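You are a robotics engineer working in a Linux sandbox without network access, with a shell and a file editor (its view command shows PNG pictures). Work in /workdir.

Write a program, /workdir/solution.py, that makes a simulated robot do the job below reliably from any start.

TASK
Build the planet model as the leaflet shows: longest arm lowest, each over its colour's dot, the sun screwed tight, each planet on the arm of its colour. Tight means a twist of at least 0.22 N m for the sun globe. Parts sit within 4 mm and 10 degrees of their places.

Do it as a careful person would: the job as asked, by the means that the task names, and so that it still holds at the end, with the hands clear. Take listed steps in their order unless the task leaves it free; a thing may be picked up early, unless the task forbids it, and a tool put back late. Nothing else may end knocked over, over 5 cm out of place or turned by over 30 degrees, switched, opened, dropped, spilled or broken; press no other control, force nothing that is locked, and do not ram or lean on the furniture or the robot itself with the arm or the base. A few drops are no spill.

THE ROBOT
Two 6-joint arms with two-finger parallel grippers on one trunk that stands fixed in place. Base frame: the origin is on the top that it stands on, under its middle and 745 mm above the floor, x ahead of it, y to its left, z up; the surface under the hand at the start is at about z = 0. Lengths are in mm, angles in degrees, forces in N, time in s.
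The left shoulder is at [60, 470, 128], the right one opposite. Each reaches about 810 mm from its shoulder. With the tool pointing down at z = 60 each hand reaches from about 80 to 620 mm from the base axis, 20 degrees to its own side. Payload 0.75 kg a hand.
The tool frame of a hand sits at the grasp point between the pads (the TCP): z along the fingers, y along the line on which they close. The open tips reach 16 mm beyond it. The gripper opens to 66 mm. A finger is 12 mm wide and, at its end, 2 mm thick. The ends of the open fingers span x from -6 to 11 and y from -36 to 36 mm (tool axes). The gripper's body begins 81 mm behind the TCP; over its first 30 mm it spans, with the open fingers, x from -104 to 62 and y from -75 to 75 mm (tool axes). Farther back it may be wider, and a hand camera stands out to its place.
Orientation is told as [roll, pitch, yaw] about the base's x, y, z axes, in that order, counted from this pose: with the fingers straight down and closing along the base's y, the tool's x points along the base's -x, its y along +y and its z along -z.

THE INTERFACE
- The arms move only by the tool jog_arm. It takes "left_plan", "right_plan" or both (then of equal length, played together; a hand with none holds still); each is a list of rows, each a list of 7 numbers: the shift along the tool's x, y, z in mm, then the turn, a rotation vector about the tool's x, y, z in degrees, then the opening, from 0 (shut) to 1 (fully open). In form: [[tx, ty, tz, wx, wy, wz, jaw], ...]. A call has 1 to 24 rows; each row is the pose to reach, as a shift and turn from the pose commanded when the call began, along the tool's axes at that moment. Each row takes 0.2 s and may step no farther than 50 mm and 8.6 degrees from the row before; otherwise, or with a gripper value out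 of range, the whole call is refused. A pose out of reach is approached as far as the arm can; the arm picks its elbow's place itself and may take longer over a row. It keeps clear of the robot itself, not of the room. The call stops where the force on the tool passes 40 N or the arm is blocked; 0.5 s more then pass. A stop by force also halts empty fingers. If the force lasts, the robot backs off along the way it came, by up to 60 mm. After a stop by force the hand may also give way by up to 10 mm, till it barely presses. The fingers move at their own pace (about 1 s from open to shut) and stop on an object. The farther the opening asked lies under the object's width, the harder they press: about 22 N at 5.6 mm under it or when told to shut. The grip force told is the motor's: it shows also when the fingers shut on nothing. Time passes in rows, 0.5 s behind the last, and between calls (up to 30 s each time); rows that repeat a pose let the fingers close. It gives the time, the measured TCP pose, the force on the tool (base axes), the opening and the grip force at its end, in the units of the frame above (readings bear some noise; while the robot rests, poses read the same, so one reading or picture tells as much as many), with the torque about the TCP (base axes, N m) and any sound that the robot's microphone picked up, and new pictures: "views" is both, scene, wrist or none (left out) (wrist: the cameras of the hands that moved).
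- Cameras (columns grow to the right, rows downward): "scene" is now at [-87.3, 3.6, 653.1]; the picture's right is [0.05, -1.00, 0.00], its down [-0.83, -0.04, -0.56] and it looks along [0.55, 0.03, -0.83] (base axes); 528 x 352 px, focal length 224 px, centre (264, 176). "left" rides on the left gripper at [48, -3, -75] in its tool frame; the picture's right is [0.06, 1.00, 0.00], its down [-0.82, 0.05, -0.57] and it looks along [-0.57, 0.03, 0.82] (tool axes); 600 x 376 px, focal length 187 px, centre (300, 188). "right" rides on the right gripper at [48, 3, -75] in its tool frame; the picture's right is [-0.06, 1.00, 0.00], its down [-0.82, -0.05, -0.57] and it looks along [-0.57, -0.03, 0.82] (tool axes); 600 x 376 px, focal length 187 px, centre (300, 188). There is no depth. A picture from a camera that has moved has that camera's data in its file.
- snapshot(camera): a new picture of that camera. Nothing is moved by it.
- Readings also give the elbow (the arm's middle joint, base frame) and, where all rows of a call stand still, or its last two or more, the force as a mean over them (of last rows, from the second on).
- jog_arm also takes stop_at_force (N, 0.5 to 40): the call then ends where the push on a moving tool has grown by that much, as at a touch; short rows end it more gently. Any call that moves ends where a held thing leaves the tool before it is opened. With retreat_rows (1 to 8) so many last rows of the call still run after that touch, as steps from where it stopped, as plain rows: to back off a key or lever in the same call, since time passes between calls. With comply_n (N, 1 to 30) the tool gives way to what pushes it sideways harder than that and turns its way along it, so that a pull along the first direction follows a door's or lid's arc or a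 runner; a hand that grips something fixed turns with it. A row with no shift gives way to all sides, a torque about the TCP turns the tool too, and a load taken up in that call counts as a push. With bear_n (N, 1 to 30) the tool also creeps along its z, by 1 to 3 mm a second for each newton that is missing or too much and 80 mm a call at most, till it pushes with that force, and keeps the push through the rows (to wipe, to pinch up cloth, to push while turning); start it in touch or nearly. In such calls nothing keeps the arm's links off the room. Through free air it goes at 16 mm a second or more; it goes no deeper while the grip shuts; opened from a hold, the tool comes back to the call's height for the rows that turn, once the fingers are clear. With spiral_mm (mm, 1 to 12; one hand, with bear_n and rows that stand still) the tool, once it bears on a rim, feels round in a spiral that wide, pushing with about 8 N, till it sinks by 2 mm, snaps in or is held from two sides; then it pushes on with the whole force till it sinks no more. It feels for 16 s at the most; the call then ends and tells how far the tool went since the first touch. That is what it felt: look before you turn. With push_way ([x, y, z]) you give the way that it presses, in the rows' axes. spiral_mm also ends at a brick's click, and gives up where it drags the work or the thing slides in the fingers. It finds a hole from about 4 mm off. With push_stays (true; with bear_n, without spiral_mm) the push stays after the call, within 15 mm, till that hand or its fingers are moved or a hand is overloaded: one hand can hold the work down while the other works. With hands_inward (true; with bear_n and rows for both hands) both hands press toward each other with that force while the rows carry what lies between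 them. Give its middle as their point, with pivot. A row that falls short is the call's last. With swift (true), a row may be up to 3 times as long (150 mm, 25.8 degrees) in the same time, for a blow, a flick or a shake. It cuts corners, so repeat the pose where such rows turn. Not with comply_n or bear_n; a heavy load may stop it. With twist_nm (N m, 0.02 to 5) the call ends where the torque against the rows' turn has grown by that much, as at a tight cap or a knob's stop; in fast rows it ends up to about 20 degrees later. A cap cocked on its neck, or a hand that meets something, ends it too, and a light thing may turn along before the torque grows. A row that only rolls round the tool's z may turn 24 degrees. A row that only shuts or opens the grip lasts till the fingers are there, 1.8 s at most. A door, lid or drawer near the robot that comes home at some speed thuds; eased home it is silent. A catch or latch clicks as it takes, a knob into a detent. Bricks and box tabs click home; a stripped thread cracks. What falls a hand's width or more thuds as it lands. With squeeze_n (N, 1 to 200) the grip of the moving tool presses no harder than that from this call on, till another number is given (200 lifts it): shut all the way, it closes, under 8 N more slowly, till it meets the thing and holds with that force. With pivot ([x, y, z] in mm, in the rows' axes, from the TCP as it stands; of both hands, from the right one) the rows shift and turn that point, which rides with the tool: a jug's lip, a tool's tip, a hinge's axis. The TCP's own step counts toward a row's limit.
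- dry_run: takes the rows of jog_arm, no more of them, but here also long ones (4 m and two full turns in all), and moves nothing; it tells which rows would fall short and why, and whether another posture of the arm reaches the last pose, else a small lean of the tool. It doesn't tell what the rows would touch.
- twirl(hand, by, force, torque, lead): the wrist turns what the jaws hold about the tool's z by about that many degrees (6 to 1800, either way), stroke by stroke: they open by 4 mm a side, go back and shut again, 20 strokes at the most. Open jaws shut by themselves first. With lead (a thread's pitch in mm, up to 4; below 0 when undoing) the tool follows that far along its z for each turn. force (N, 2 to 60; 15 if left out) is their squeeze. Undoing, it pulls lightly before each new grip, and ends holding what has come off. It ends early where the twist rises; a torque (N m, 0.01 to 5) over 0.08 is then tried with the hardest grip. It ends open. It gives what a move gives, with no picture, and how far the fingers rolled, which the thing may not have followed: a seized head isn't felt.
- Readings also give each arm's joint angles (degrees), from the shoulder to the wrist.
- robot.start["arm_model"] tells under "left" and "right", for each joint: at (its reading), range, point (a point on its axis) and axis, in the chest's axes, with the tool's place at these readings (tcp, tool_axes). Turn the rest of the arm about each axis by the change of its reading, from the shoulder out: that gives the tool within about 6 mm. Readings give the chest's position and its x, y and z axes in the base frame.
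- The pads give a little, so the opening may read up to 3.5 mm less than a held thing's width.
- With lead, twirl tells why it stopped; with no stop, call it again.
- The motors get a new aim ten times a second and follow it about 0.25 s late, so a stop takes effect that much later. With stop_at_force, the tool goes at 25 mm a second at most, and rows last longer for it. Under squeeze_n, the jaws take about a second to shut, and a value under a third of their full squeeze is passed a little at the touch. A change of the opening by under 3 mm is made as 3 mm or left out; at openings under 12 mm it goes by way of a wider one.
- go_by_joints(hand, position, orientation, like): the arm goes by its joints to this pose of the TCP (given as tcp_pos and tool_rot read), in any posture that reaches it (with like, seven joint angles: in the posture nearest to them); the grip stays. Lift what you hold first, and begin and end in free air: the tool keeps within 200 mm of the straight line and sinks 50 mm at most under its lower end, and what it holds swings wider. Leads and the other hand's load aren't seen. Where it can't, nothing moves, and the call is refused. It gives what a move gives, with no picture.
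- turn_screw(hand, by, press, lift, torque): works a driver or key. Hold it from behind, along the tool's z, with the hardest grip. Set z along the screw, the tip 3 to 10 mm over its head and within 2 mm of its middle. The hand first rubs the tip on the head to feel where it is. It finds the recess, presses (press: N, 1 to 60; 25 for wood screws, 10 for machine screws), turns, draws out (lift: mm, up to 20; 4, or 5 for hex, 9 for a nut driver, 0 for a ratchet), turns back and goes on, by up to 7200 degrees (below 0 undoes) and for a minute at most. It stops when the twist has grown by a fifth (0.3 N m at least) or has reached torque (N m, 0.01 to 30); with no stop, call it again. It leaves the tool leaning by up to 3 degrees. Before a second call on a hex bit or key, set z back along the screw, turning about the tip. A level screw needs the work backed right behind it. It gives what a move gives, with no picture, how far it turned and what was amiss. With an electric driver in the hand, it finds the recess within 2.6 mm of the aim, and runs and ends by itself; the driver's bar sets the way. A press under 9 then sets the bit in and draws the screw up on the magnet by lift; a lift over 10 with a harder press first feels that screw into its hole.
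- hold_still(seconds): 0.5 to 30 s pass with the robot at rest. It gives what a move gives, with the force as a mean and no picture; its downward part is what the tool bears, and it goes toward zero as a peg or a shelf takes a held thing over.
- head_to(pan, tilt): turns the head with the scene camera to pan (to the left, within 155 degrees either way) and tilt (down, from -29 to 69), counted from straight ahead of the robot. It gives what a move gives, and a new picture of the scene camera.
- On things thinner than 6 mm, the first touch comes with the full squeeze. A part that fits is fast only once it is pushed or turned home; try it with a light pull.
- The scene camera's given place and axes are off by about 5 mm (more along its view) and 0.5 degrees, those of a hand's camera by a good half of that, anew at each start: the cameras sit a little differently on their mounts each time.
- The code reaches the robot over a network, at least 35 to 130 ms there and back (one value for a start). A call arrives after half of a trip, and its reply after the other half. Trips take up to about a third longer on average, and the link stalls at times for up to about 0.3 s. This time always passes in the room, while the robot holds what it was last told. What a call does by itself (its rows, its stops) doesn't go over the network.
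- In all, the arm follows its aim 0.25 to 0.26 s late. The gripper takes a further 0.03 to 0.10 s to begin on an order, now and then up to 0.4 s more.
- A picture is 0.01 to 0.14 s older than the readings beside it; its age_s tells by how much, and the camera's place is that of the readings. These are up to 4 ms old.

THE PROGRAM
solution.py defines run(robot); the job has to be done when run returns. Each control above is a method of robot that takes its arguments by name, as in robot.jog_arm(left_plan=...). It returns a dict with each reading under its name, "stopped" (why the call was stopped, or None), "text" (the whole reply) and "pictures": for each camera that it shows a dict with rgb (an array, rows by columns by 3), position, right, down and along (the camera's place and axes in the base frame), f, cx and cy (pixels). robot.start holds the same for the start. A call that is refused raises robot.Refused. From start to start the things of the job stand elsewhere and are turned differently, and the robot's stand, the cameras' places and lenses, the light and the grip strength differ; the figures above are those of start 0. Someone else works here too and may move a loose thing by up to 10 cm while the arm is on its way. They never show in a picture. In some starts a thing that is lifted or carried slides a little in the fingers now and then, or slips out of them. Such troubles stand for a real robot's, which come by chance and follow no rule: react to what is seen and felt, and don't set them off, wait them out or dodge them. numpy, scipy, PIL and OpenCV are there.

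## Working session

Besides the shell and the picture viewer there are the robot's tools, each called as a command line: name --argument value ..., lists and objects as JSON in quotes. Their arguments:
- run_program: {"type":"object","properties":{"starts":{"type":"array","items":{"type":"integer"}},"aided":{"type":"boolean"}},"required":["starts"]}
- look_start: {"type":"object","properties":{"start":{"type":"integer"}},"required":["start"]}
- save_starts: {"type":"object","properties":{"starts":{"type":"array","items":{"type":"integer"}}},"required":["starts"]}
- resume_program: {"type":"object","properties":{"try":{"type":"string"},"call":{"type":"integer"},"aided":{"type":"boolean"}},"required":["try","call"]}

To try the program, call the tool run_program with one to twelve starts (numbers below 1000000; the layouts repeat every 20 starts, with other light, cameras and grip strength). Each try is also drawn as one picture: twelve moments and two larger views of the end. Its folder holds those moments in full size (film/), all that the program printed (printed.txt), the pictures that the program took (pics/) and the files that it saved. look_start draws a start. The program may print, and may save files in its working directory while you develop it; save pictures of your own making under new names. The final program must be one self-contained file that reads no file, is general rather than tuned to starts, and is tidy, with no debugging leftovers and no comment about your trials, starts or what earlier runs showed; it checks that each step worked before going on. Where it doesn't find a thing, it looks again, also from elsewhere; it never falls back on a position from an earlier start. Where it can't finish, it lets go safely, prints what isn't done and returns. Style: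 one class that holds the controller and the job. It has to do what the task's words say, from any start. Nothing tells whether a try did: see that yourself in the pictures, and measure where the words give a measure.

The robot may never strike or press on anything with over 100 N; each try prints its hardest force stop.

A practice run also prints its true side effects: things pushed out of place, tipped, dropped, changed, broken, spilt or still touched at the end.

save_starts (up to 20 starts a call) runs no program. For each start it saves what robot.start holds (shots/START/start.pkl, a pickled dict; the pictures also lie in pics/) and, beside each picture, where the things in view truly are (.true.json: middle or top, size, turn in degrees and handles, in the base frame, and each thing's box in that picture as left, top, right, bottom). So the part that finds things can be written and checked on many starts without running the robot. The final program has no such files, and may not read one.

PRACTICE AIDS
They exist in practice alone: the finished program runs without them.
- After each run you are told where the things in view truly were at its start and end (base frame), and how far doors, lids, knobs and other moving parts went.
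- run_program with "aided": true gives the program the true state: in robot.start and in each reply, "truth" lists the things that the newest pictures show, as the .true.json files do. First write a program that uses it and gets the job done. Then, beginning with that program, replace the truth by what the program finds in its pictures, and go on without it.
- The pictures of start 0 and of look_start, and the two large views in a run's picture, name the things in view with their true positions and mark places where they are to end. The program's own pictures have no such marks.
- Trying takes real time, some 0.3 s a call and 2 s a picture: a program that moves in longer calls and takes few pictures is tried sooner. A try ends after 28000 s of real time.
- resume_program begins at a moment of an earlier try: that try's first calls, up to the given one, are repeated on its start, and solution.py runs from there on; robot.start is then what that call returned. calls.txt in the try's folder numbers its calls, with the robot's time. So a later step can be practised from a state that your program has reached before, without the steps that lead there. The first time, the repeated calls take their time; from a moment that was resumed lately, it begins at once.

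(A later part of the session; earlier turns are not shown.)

run_program --starts '[0,4,5,11,12,13,14,17,19,22,36]' --aided true

```text
start 0: the program ran to its end; ended at 1636 s after 976 calls; force stops 0; side effects: none; picture: runs/036_start0/film.png
truly, at the start (base frame, mm): planet model base middle [354.0, 97.0, 60.0], turned -38.0 degrees; purple planet arm middle [302.0, 352.0, 55.0], turned 1.0 degrees; neptune globe middle [364.0, -173.0, 27.0], turned 107.0 degrees; teal planet arm middle [292.0, 468.0, 50.0], turned 1.0 degrees; uranus globe middle [183.0, -440.0, 10.0], turned -36.0 degrees; yellow planet arm middle [286.0, 294.0, 44.0], turned 1.0 degrees; saturn globe middle [340.0, -265.0, 33.0], turned 180.0 degrees; orange planet arm middle [277.0, 410.0, 39.0], turned 1.0 degrees; jupiter globe middle [422.0, -147.0, 34.0], turned 142.0 degrees; red planet arm middle [443.0, 412.0, 33.0], turned -179.0 degrees; mars globe middle [255.0, -298.0, 23.0], turned -67.0 degrees; blue planet arm middle [451.0, 296.0, 28.0], turned -179.0 degrees; earth globe middle [340.0, -345.0, 27.0], turned 180.0 degrees; white planet arm middle [455.0, 470.0, 22.0], turned -179.0 degrees; venus globe middle [191.0, -185.0, 25.0], turned 175.0 degrees; grey planet arm middle [463.0, 354.0, 17.0], turned -179.0 degrees
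truly, at the end (base frame, mm): planet model base middle [253.0, -7.0, 60.0], turned 151.0 degrees; purple planet arm middle [188.0, 30.0, 65.0], turned 150.0 degrees; neptune globe middle [118.0, 71.0, 121.0], turned 177.0 degrees; teal planet arm middle [311.0, -40.0, 71.0], turned -29.0 degrees; uranus globe middle [375.0, -75.0, 121.0], turned 31.0 degrees; yellow planet arm middle [254.0, -66.0, 76.0], turned -89.0 degrees; saturn globe middle [254.0, -131.0, 124.0], turned -162.0 degrees; orange planet arm middle [252.0, 44.0, 82.0], turned 91.0 degrees; jupiter globe middle [251.0, 101.0, 127.0], turned 162.0 degrees; red planet arm middle [216.0, -29.0, 87.0], turned -149.0 degrees; mars globe middle [174.0, -54.0, 116.0], turned -36.0 degrees; blue planet arm middle [284.0, 11.0, 92.0], turned 31.0 degrees; earth globe middle [321.0, 33.0, 118.0], turned -116.0 degrees; white planet arm middle [227.0, 7.0, 98.0], turned 151.0 degrees; venus globe middle [196.0, 25.0, 118.0], turned 165.0 degrees; grey planet arm middle [273.0, -19.0, 103.0], turned -30.0 degrees
The planet model is built.

start 4: the program ran to its end; ended at 1582 s after 1010 calls; force stops 0; side effects: none; picture: runs/036_start4/film.png
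truly, at the start (base frame, mm): planet model base middle [260.0, 91.0, 60.0], turned -174.0 degrees; purple planet arm middle [269.0, 368.0, 55.0], turned -11.0 degrees; neptune globe middle [440.0, -265.0, 29.0], turned -180.0 degrees; teal planet arm middle [284.0, 484.0, 50.0], turned -11.0 degrees; uranus globe middle [197.0, -364.0, 28.0], turned 150.0 degrees; yellow planet arm middle [173.0, 321.0, 44.0], turned -179.0 degrees; saturn globe middle [340.0, -265.0, 33.0], turned -180.0 degrees; orange planet arm middle [257.0, 430.0, 39.0], turned -11.0 degrees; jupiter globe middle [384.0, -180.0, 34.0], turned 59.0 degrees; red planet arm middle [420.0, 398.0, 33.0], turned 169.0 degrees; mars globe middle [258.0, -192.0, 23.0], turned 44.0 degrees; blue planet arm middle [387.0, 257.0, 28.0], turned -20.0 degrees; earth globe middle [340.0, -345.0, 27.0], turned -180.0 degrees; white planet arm middle [444.0, 452.0, 22.0], turned 169.0 degrees; venus globe middle [167.0, -183.0, 17.0], turned -103.0 degrees; grey planet arm middle [428.0, 337.0, 17.0], turned 169.0 degrees
truly, at the end (base frame, mm): planet model base middle [249.0, -10.0, 60.0], turned 146.0 degrees; purple planet arm middle [188.0, 33.0, 65.0], turned 146.0 degrees; neptune globe middle [121.0, 79.0, 121.0], turned -96.0 degrees; teal planet arm middle [305.0, -47.0, 71.0], turned -34.0 degrees; uranus globe middle [365.0, -88.0, 121.0], turned -85.0 degrees; yellow planet arm middle [245.0, -68.0, 76.0], turned -94.0 degrees; saturn globe middle [240.0, -133.0, 124.0], turned -134.0 degrees; orange planet arm middle [253.0, 41.0, 82.0], turned 86.0 degrees; jupiter globe middle [257.0, 98.0, 127.0], turned 76.0 degrees; red planet arm middle [211.0, -28.0, 87.0], turned -154.0 degrees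; mars globe middle [167.0, -49.0, 116.0], turned -30.0 degrees; blue planet arm middle [282.0, 6.0, 92.0], turned 26.0 degrees; earth globe middle [321.0, 25.0, 118.0], turned -119.0 degrees; white planet arm middle [225.0, 8.0, 98.0], turned 145.0 degrees; venus globe middle [196.0, 29.0, 118.0], turned -116.0 degrees; grey planet arm middle [268.0, -23.0, 103.0], turned -35.0 degrees
The planet model is built.

start 5: the program ran to its end; ended at 1694 s after 998 calls; force stops 0; side effects: none; picture: runs/036_start5/film.png
truly, at the start (base frame, mm): planet model base middle [266.0, 121.0, 60.0], turned -116.0 degrees; purple planet arm middle [277.0, 426.0, 55.0], turned -2.0 degrees; neptune globe middle [440.0, -215.0, 29.0], turned 180.0 degrees; teal planet arm middle [274.0, 542.0, 50.0], turned -2.0 degrees; uranus globe middle [146.0, -215.0, 20.0], turned -24.0 degrees; yellow planet arm middle [258.0, 369.0, 44.0], turned -2.0 degrees; saturn globe middle [340.0, -215.0, 33.0], turned 180.0 degrees; orange planet arm middle [255.0, 485.0, 39.0], turned -2.0 degrees; jupiter globe middle [428.0, -86.0, 26.0], turned -2.0 degrees; red planet arm middle [421.0, 478.0, 33.0], turned 178.0 degrees; mars globe middle [144.0, -293.0, 15.0], turned -41.0 degrees; blue planet arm middle [395.0, 361.0, 28.0], turned -19.0 degrees; earth globe middle [340.0, -295.0, 27.0], turned 180.0 degrees; white planet arm middle [437.0, 535.0, 22.0], turned 178.0 degrees; venus globe middle [215.0, -314.0, 25.0], turned -129.0 degrees; grey planet arm middle [438.0, 419.0, 17.0], turned 178.0 degrees
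truly, at the end (base frame, mm): planet model base middle [264.0, 18.0, 60.0], turned 143.0 degrees; purple planet arm middle [205.0, 64.0, 65.0], turned 142.0 degrees; neptune globe middle [141.0, 114.0, 121.0], turned -110.0 degrees; teal planet arm middle [318.0, -21.0, 71.0], turned -37.0 degrees; uranus globe middle [376.0, -65.0, 121.0], turned -51.0 degrees; yellow planet arm middle [257.0, -40.0, 76.0], turned -97.0 degrees; saturn globe middle [250.0, -104.0, 124.0], turned -147.0 degrees; orange planet arm middle [270.0, 69.0, 82.0], turned 83.0 degrees; jupiter globe middle [277.0, 126.0, 127.0], turned -38.0 degrees; red planet arm middle [225.0, 1.0, 87.0], turned -157.0 degrees; mars globe middle [180.0, -18.0, 116.0], turned -7.0 degrees; blue planet arm middle [298.0, 33.0, 92.0], turned 23.0 degrees; earth globe middle [337.0, 50.0, 118.0], turned -118.0 degrees; white planet arm middle [241.0, 37.0, 98.0], turned 142.0 degrees; venus globe middle [212.0, 59.0, 118.0], turned -128.0 degrees; grey planet arm middle [283.0, 4.0, 103.0], turned -38.0 degrees
The planet model is built.

start 11: the program ran to its end; ended at 1658 s after 924 calls; force stops 0; side effects: none; picture: runs/036_start11/film.png
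truly, at the start (base frame, mm): planet model base middle [360.0, 159.0, 60.0], turned 89.0 degrees; purple planet arm middle [290.0, 411.0, 55.0], turned -6.0 degrees; neptune globe middle [440.0, -215.0, 29.0], turned 180.0 degrees; teal planet arm middle [240.0, 539.0, 50.0], turned 2.0 degrees; uranus globe middle [292.0, -342.0, 20.0], turned -59.0 degrees; yellow planet arm middle [292.0, 357.0, 44.0], turned -1.0 degrees; saturn globe middle [338.0, -116.0, 31.0], turned -99.0 degrees; orange planet arm middle [272.0, 471.0, 39.0], turned -6.0 degrees; jupiter globe middle [421.0, -82.0, 26.0], turned -175.0 degrees; red planet arm middle [438.0, 453.0, 33.0], turned 174.0 degrees; mars globe middle [295.0, -265.0, 23.0], turned -12.0 degrees; blue planet arm middle [431.0, 337.0, 28.0], turned 174.0 degrees; earth globe middle [340.0, -295.0, 27.0], turned 180.0 degrees; white planet arm middle [457.0, 509.0, 22.0], turned 174.0 degrees; venus globe middle [237.0, -178.0, 25.0], turned -108.0 degrees; grey planet arm middle [450.0, 393.0, 17.0], turned 174.0 degrees
truly, at the end (base frame, mm): planet model base middle [273.0, 5.0, 60.0], turned 142.0 degrees; purple planet arm middle [213.0, 51.0, 65.0], turned 142.0 degrees; neptune globe middle [149.0, 101.0, 121.0], turned -117.0 degrees; teal planet arm middle [325.0, -36.0, 71.0], turned -38.0 degrees; uranus globe middle [383.0, -80.0, 121.0], turned -36.0 degrees; yellow planet arm middle [264.0, -53.0, 76.0], turned -98.0 degrees; saturn globe middle [255.0, -117.0, 124.0], turned -127.0 degrees; orange planet arm middle [279.0, 55.0, 82.0], turned 83.0 degrees; jupiter globe middle [287.0, 112.0, 127.0], turned 93.0 degrees; red planet arm middle [233.0, -11.0, 87.0], turned -158.0 degrees;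 mars globe middle [187.0, -30.0, 116.0], turned 18.0 degrees; blue planet arm middle [306.0, 19.0, 92.0], turned 22.0 degrees; earth globe middle [345.0, 35.0, 118.0], turned -122.0 degrees; white planet arm middle [249.0, 23.0, 98.0], turned 142.0 degrees; venus globe middle [221.0, 46.0, 118.0], turned -116.0 degrees; grey planet arm middle [291.0, -9.0, 103.0], turned -39.0 degrees
The planet model is built.

start 12: the program ran to its end; ended at 1601 s after 936 calls; force stops 0; side effects: none; picture: runs/036_start12/film.png
truly, at the start (base frame, mm): planet model base middle [244.0, 8.0, 60.0], turned -92.0 degrees; purple planet arm middle [305.0, 299.0, 55.0], turned 1.0 degrees; neptune globe middle [500.0, -180.0, 19.0], turned 163.0 degrees; teal planet arm middle [296.0, 415.0, 50.0], turned 1.0 degrees; uranus globe middle [224.0, -324.0, 28.0], turned 9.0 degrees; yellow planet arm middle [290.0, 241.0, 44.0], turned 1.0 degrees; saturn globe middle [340.0, -315.0, 33.0], turned 180.0 degrees; orange planet arm middle [280.0, 357.0, 39.0], turned 1.0 degrees; jupiter globe middle [487.0, -259.0, 34.0], turned 65.0 degrees; red planet arm middle [433.0, 182.0, 30.0], turned -37.0 degrees; mars globe middle [278.0, -303.0, 23.0], turned 112.0 degrees; blue planet arm middle [434.0, 259.0, 28.0], turned 179.0 degrees; earth globe middle [426.0, -220.0, 24.0], turned 144.0 degrees; white planet arm middle [459.0, 417.0, 22.0], turned -179.0 degrees; venus globe middle [262.0, -380.0, 25.0], turned 177.0 degrees; grey planet arm middle [467.0, 301.0, 17.0], turned -179.0 degrees
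truly, at the end (base frame, mm): planet model base middle [272.0, -22.0, 60.0], turned 150.0 degrees; purple planet arm middle [207.0, 15.0, 65.0], turned 150.0 degrees; neptune globe middle [137.0, 56.0, 121.0], turned -118.0 degrees; teal planet arm middle [330.0, -55.0, 71.0], turned -30.0 degrees; uranus globe middle [393.0, -92.0, 121.0], turned -3.0 degrees; yellow planet arm middle [272.0, -80.0, 76.0], turned -90.0 degrees; saturn globe middle [271.0, -145.0, 124.0], turned -142.0 degrees; orange planet arm middle [272.0, 29.0, 82.0], turned 90.0 degrees; jupiter globe middle [271.0, 87.0, 127.0], turned 94.0 degrees; red planet arm middle [235.0, -43.0, 87.0], turned -150.0 degrees; mars globe middle [192.0, -67.0, 116.0], turned 151.0 degrees; blue planet arm middle [304.0, -4.0, 92.0], turned 29.0 degrees; earth globe middle [340.0, 17.0, 118.0], turned 49.0 degrees; white planet arm middle [246.0, -7.0, 98.0], turned 149.0 degrees; venus globe middle [215.0, 12.0, 118.0], turned -154.0 degrees; grey planet arm middle [292.0, -34.0, 103.0], turned -31.0 degrees
The planet model is built.

start 13: the program ran to its end; ended at 2370 s after 1320 calls; force stops 0; side effects: none; picture: runs/036_start13/film.png
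truly, at the start (base frame, mm): planet model base middle [245.0, 75.0, 60.0], turned 168.0 degrees; purple planet arm middle [277.0, 344.0, 55.0], turned -3.0 degrees; neptune globe middle [383.0, -236.0, 27.0], turned -149.0 degrees; teal planet arm middle [275.0, 461.0, 50.0], turned -3.0 degrees; uranus globe middle [208.0, -375.0, 28.0], turned 55.0 degrees; yellow planet arm middle [258.0, 287.0, 44.0], turned -3.0 degrees; saturn globe middle [324.0, -132.0, 17.0], turned 170.0 degrees; orange planet arm middle [256.0, 404.0, 39.0], turned -3.0 degrees; jupiter globe middle [471.0, -194.0, 34.0], turned 154.0 degrees; red planet arm middle [422.0, 395.0, 33.0], turned 177.0 degrees; mars globe middle [245.0, -225.0, 23.0], turned 36.0 degrees; blue planet arm middle [414.0, 255.0, 28.0], turned -39.0 degrees; earth globe middle [340.0, -345.0, 27.0], turned 180.0 degrees; white planet arm middle [438.0, 452.0, 22.0], turned 177.0 degrees; venus globe middle [196.0, -184.0, 25.0], turned -159.0 degrees; grey planet arm middle [439.0, 336.0, 17.0], turned 177.0 degrees
truly, at the end (base frame, mm): planet model base middle [246.0, -14.0, 60.0], turned 147.0 degrees; purple planet arm middle [185.0, 28.0, 65.0], turned 146.0 degrees; neptune globe middle [118.0, 74.0, 121.0], turned -79.0 degrees; teal planet arm middle [302.0, -51.0, 71.0], turned -33.0 degrees; uranus globe middle [363.0, -90.0, 121.0], turned 11.0 degrees; yellow planet arm middle [243.0, -73.0, 76.0], turned -93.0 degrees; saturn globe middle [324.0, -132.0, 17.0], turned 166.0 degrees; orange planet arm middle [248.0, 37.0, 82.0], turned 88.0 degrees; jupiter globe middle [251.0, 94.0, 127.0], turned 178.0 degrees; red planet arm middle [208.0, -34.0, 87.0], turned -153.0 degrees; mars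 globe middle [164.0, -56.0, 116.0], turned 49.0 degrees; blue planet arm middle [278.0, 2.0, 92.0], turned 27.0 degrees; earth globe middle [316.0, 22.0, 118.0], turned -117.0 degrees; white planet arm middle [221.0, 2.0, 98.0], turned 147.0 degrees; venus globe middle [191.0, 22.0, 118.0], turned -173.0 degrees; grey planet arm middle [265.0, -27.0, 103.0], turned -34.0 degrees
Gave up on the yellow globe: the yellow globe isn't where it was
Gave up on the yellow globe: the yellow globe isn't where it was
Not done: the yellow globe

start 14: the program ran to its end; ended at 1662 s after 968 calls; force stops 0; side effects: none; picture: runs/036_start14/film.png
truly, at the start (base frame, mm): planet model base middle [292.0, 64.0, 60.0], turned -92.0 degrees; purple planet arm middle [284.0, 351.0, 55.0], turned 2.0 degrees; neptune globe middle [497.0, -164.0, 19.0], turned 170.0 degrees; teal planet arm middle [273.0, 467.0, 50.0], turned 2.0 degrees; uranus globe middle [168.0, -280.0, 20.0], turned 98.0 degrees; yellow planet arm middle [269.0, 293.0, 44.0], turned 2.0 degrees; saturn globe middle [340.0, -265.0, 33.0], turned 180.0 degrees; orange planet arm middle [258.0, 409.0, 39.0], turned 2.0 degrees; jupiter globe middle [437.0, -152.0, 22.0], turned 28.0 degrees; red planet arm middle [424.0, 413.0, 33.0], turned -178.0 degrees; mars globe middle [281.0, -389.0, 15.0], turned -87.0 degrees; blue planet arm middle [466.0, 256.0, 28.0], turned -46.0 degrees; earth globe middle [329.0, -321.0, 25.0], turned 26.0 degrees; white planet arm middle [436.0, 471.0, 22.0], turned -178.0 degrees; venus globe middle [155.0, -191.0, 17.0], turned 83.0 degrees; grey planet arm middle [445.0, 356.0, 17.0], turned -178.0 degrees
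truly, at the end (base frame, mm): planet model base middle [260.0, -16.0, 60.0], turned 148.0 degrees; purple planet arm middle [197.0, 25.0, 65.0], turned 147.0 degrees; neptune globe middle [129.0, 70.0, 121.0], turned -100.0 degrees; teal planet arm middle [316.0, -51.0, 71.0], turned -32.0 degrees; uranus globe middle [378.0, -90.0, 121.0], turned 106.0 degrees; yellow planet arm middle [258.0, -75.0, 76.0], turned -92.0 degrees; saturn globe middle [256.0, -140.0, 124.0], turned -132.0 degrees; orange planet arm middle [261.0, 35.0, 82.0], turned 89.0 degrees; jupiter globe middle [262.0, 92.0, 127.0], turned 179.0 degrees; red planet arm middle [222.0, -36.0, 87.0], turned -152.0 degrees; mars globe middle [179.0, -59.0, 116.0], turned -89.0 degrees; blue planet arm middle [292.0, 1.0, 92.0], turned 28.0 degrees; earth globe middle [329.0, 20.0, 118.0], turned 34.0 degrees; white planet arm middle [235.0, 0.0, 98.0], turned 148.0 degrees; venus globe middle [204.0, 19.0, 118.0], turned 59.0 degrees; grey planet arm middle [279.0, -29.0, 103.0], turned -33.0 degrees
The planet model is built.

start 17: the program ran to its end; ended at 1569 s after 933 calls; force stops 0; side effects: none; picture: runs/036_start17/film.png
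truly, at the start (base frame, mm): planet model base middle [273.0, 90.0, 60.0], turned 114.0 degrees; purple planet arm middle [290.0, 366.0, 55.0], turned -3.0 degrees; neptune globe middle [384.0, -137.0, 19.0], turned 126.0 degrees; teal planet arm middle [289.0, 482.0, 50.0], turned -3.0 degrees; uranus globe middle [145.0, -356.0, 20.0], turned 111.0 degrees; yellow planet arm middle [271.0, 309.0, 44.0], turned -3.0 degrees; saturn globe middle [340.0, -265.0, 33.0], turned 180.0 degrees; orange planet arm middle [270.0, 425.0, 39.0], turned -3.0 degrees; jupiter globe middle [427.0, -229.0, 34.0], turned 16.0 degrees; red planet arm middle [436.0, 417.0, 33.0], turned 177.0 degrees; mars globe middle [311.0, -188.0, 23.0], turned 139.0 degrees; blue planet arm middle [436.0, 300.0, 28.0], turned 177.0 degrees; earth globe middle [340.0, -345.0, 27.0], turned 180.0 degrees; white planet arm middle [452.0, 474.0, 22.0], turned 177.0 degrees; venus globe middle [220.0, -203.0, 25.0], turned -154.0 degrees; grey planet arm middle [452.0, 358.0, 17.0], turned 177.0 degrees
truly, at the end (base frame, mm): planet model base middle [248.0, -2.0, 60.0], turned 154.0 degrees; purple planet arm middle [180.0, 29.0, 65.0], turned 155.0 degrees; neptune globe middle [107.0, 64.0, 121.0], turned -159.0 degrees; teal planet arm middle [308.0, -32.0, 71.0], turned -26.0 degrees; uranus globe middle [374.0, -63.0, 121.0], turned -106.0 degrees; yellow planet arm middle [252.0, -61.0, 76.0], turned -86.0 degrees; saturn globe middle [256.0, -126.0, 124.0], turned -139.0 degrees; orange planet arm middle [244.0, 48.0, 82.0], turned 94.0 degrees; jupiter globe middle [240.0, 105.0, 127.0], turned 50.0 degrees; red planet arm middle [212.0, -26.0, 87.0], turned -146.0 degrees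; mars globe middle [171.0, -54.0, 116.0], turned 164.0 degrees; blue planet arm middle [278.0, 18.0, 92.0], turned 34.0 degrees; earth globe middle [314.0, 41.0, 118.0], turned -161.0 degrees; white planet arm middle [221.0, 11.0, 98.0], turned 154.0 degrees; venus globe middle [189.0, 27.0, 118.0], turned -161.0 degrees; grey planet arm middle [269.0, -13.0, 103.0], turned -27.0 degrees
The planet model is built.

start 19: the program ran to its end; ended at 1581 s after 952 calls; force stops 0; side effects: none; picture: runs/036_start19/film.png
truly, at the start (base frame, mm): planet model base middle [247.0, 99.0, 60.0], turned 59.0 degrees; purple planet arm middle [303.0, 409.0, 55.0], turned 1.0 degrees; neptune globe middle [440.0, -215.0, 29.0], turned 180.0 degrees; teal planet arm middle [293.0, 524.0, 50.0], turned 1.0 degrees; uranus globe middle [207.0, -228.0, 28.0], turned 144.0 degrees; yellow planet arm middle [288.0, 350.0, 44.0], turned 1.0 degrees; saturn globe middle [340.0, -215.0, 33.0], turned 180.0 degrees; orange planet arm middle [278.0, 466.0, 39.0], turned 1.0 degrees; jupiter globe middle [466.0, -91.0, 26.0], turned 7.0 degrees; red planet arm middle [445.0, 469.0, 33.0], turned -179.0 degrees; mars globe middle [241.0, -183.0, 23.0], turned 23.0 degrees; blue planet arm middle [453.0, 353.0, 28.0], turned -179.0 degrees; earth globe middle [332.0, -331.0, 25.0], turned 55.0 degrees; white planet arm middle [457.0, 527.0, 22.0], turned -179.0 degrees; venus globe middle [234.0, -352.0, 9.0], turned 33.0 degrees; grey planet arm middle [465.0, 411.0, 17.0], turned -179.0 degrees
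truly, at the end (base frame, mm): planet model base middle [259.0, 17.0, 60.0], turned 148.0 degrees; purple planet arm middle [196.0, 58.0, 65.0], turned 147.0 degrees; neptune globe middle [128.0, 102.0, 121.0], turned -104.0 degrees; teal planet arm middle [316.0, -19.0, 71.0], turned -32.0 degrees; uranus globe middle [378.0, -57.0, 121.0], turned 132.0 degrees; yellow planet arm middle [257.0, -42.0, 76.0], turned -92.0 degrees; saturn globe middle [254.0, -108.0, 124.0], turned -157.0 degrees; orange planet arm middle [260.0, 68.0, 82.0], turned 89.0 degrees; jupiter globe middle [262.0, 125.0, 127.0], turned 3.0 degrees; red planet arm middle [221.0, -3.0, 87.0], turned -152.0 degrees; mars globe middle [178.0, -27.0, 116.0], turned 32.0 degrees; blue planet arm middle [291.0, 34.0, 92.0], turned 28.0 degrees; earth globe middle [328.0, 54.0, 118.0], turned 74.0 degrees; white planet arm middle [234.0, 33.0, 98.0], turned 147.0 degrees; venus globe middle [203.0, 52.0, 118.0], turned -130.0 degrees; grey planet arm middle [278.0, 4.0, 103.0], turned -33.0 degrees
The planet model is built.

start 22: the program ran to its end; ended at 1796 s after 1089 calls; force stops 0; side effects: none; picture: runs/036_start22/film.png
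truly, at the start (base frame, mm): planet model base middle [311.0, -67.0, 60.0], turned 73.0 degrees; purple planet arm middle [263.0, 249.0, 55.0], turned -4.0 degrees; neptune globe middle [360.0, -309.0, 27.0], turned -7.0 degrees; teal planet arm middle [224.0, 377.0, 50.0], turned -7.0 degrees; uranus globe middle [165.0, -393.0, 20.0], turned 112.0 degrees; yellow planet arm middle [192.0, 200.0, 44.0], turned 172.0 degrees; saturn globe middle [340.0, -365.0, 33.0], turned 180.0 degrees; orange planet arm middle [243.0, 308.0, 39.0], turned -4.0 degrees; jupiter globe middle [440.0, -234.0, 26.0], turned -79.0 degrees; red planet arm middle [341.0, 155.0, 34.0], turned 104.0 degrees; mars globe middle [175.0, -272.0, 7.0], turned 78.0 degrees; blue planet arm middle [436.0, 150.0, 29.0], turned 45.0 degrees; earth globe middle [494.0, -331.0, 17.0], turned -15.0 degrees; white planet arm middle [426.0, 355.0, 22.0], turned 176.0 degrees; venus globe middle [200.0, -318.0, 25.0], turned -64.0 degrees; grey planet arm middle [425.0, 239.0, 17.0], turned 176.0 degrees
truly, at the end (base frame, mm): planet model base middle [265.0, -12.0, 60.0], turned 142.0 degrees; purple planet arm middle [206.0, 34.0, 65.0], turned 141.0 degrees; neptune globe middle [143.0, 85.0, 121.0], turned 109.0 degrees; teal planet arm middle [318.0, -53.0, 71.0], turned -38.0 degrees; uranus globe middle [375.0, -98.0, 121.0], turned 141.0 degrees; yellow planet arm middle [257.0, -71.0, 76.0], turned -98.0 degrees; saturn globe middle [248.0, -135.0, 124.0], turned -154.0 degrees; orange planet arm middle [272.0, 38.0, 82.0], turned 83.0 degrees; jupiter globe middle [279.0, 95.0, 127.0], turned -57.0 degrees; red planet arm middle [225.0, -28.0, 87.0], turned -158.0 degrees; mars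 globe middle [180.0, -47.0, 116.0], turned -58.0 degrees; blue planet arm middle [299.0, 1.0, 92.0], turned 22.0 degrees; earth globe middle [338.0, 17.0, 118.0], turned 68.0 degrees; white planet arm middle [242.0, 6.0, 98.0], turned 141.0 degrees; venus globe middle [214.0, 29.0, 118.0], turned -61.0 degrees; grey planet arm middle [283.0, -27.0, 103.0], turned -38.0 degrees
The planet model is built.

start 36: the program ran to its end; ended at 1588 s after 1013 calls; force stops 0; side effects: none; picture: runs/036_start36/film.png
truly, at the start (base frame, mm): planet model base middle [308.0, 67.0, 60.0], turned 65.0 degrees; purple planet arm middle [285.0, 359.0, 55.0], turned -3.0 degrees; neptune globe middle [450.0, -209.0, 27.0], turned -180.0 degrees; teal planet arm middle [283.0, 475.0, 50.0], turned -3.0 degrees; uranus globe middle [271.0, -193.0, 28.0], turned -45.0 degrees; yellow planet arm middle [103.0, 283.0, 36.0], turned -91.0 degrees; saturn globe middle [340.0, -265.0, 33.0], turned 180.0 degrees; orange planet arm middle [264.0, 418.0, 39.0], turned -3.0 degrees; jupiter globe middle [396.0, -162.0, 34.0], turned -45.0 degrees; red planet arm middle [430.0, 410.0, 33.0], turned 177.0 degrees; mars globe middle [148.0, -271.0, 15.0], turned -1.0 degrees; blue planet arm middle [362.0, 249.0, 22.0], turned 177.0 degrees; earth globe middle [395.0, -235.0, 25.0], turned 73.0 degrees; white planet arm middle [446.0, 468.0, 22.0], turned 177.0 degrees; venus globe middle [209.0, -288.0, 25.0], turned 135.0 degrees; grey planet arm middle [473.0, 266.0, 17.0], turned -175.0 degrees
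truly, at the end (base frame, mm): planet model base middle [242.0, -16.0, 60.0], turned 25.0 degrees; purple planet arm middle [309.0, 17.0, 65.0], turned 26.0 degrees; neptune globe middle [382.0, 54.0, 121.0], turned 168.0 degrees; teal planet arm middle [182.0, -45.0, 71.0], turned -154.0 degrees; uranus globe middle [115.0, -77.0, 121.0], turned 2.0 degrees; yellow planet arm middle [194.0, 17.0, 76.0], turned 145.0 degrees; saturn globe middle [140.0, 54.0, 124.0], turned -87.0 degrees; orange planet arm middle [284.0, -45.0, 82.0], turned -34.0 degrees; jupiter globe middle [331.0, -77.0, 127.0], turned -38.0 degrees; red planet arm middle [245.0, 27.0, 87.0], turned 86.0 degrees; blue planet arm middle [239.0, -52.0, 92.0], turned -94.0 degrees; earth globe middle [236.0, -94.0, 118.0], turned 109.0 degrees; white planet arm middle [269.0, -3.0, 98.0], turned 25.0 degrees; venus globe middle [301.0, 12.0, 118.0], turned -148.0 degrees; grey planet arm middle [221.0, -26.0, 103.0], turned -154.0 degrees; mercury globe middle [194.0, -39.0, 115.0], turned 99.0 degrees
The planet model is built.
```

```bash
cd /workdir && ls && wc -l src/*.py && for d in runs/036*; do echo "== $d"; grep -h TROUBLE $d/*.txt $d/*.log 2>/dev/null | cut -c1-200 | head -12; done
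```

```text
data
dev
g.sh
lg.sh
mont.py
pics
runs
shots
solution.py
src
start0
tmp
   254 src/00_head.py
   277 src/10_motion.py
   239 src/20_camera.py
   315 src/30_parts.py
   286 src/40_plan.py
   291 src/50_job.py
    64 src/60_mount.py
   155 src/70_globes.py
   165 src/80_main.py
  2046 total
== runs/036_start0
[c536 v124 t1018 w2070] TROUBLE the grey globe has moved in the fingers
== runs/036_start11
[c541 v119 t1026 w2049] TROUBLE the base's dots don't show
[c553 v121 t1067 w2096] TROUBLE the base has been moved
[c822 v178 t1499 w2983] TROUBLE the yellow globe isn't seated
== runs/036_start12
== runs/036_start13
[c718 v146 t1158 w2455] TROUBLE the grey globe doesn't go into its place
[c947 v195 t1468 w3035] TROUBLE the yellow globe isn't where it was
[c959 v203 t1503 w3084] TROUBLE the yellow globe isn't where it was
[c971 v211 t1537 w3135] TROUBLE the yellow globe isn't where it was
[c984 v219 t1573 w3189] TROUBLE the yellow globe isn't where it was
[c998 v228 t1613 w3249] TROUBLE the yellow globe isn't where it was
[c1014 v236 t1657 w3316] TROUBLE the yellow globe isn't where it was
[c1028 v245 t1698 w3377] TROUBLE there is no way to take the yellow globe
[c1038 v248 t1729 w3415] TROUBLE the yellow globe isn't where it was
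[c1055 v256 t1774 w3478] TROUBLE the yellow globe isn't where it was
[c1077 v265 t1823 w3548] TROUBLE the fingers missed the yellow globe
[c1085 v267 t1845 w3576] TROUBLE the yellow globe isn't where it was
== runs/036_start14
[c84 v37 t224 w405] TROUBLE the base's dots don't show
== runs/036_start17
[c390 v92 t730 w1418] TROUBLE the grey arm isn't where it was
== runs/036_start19
== runs/036_start22
[c281 v74 t541 w1014] TROUBLE the left hand was stopped: stopped in row 6 (left hand): the held thing left the tool; the commanded pose is now the measured one
[c325 v81 t617 w1175] TROUBLE the red arm sticks on the post
[c627 v134 t1159 w2428] TROUBLE the grey globe has moved in the fingers
[c836 v180 t1478 w2980] TROUBLE the orange globe has moved in the fingers
== runs/036_start36
[c874 v179 t1401 w2824] TROUBLE the yellow globe has moved in the fingers
== runs/036_start4
[c352 v87 t618 w1157] TROUBLE the white arm isn't where it was
== runs/036_start5
```

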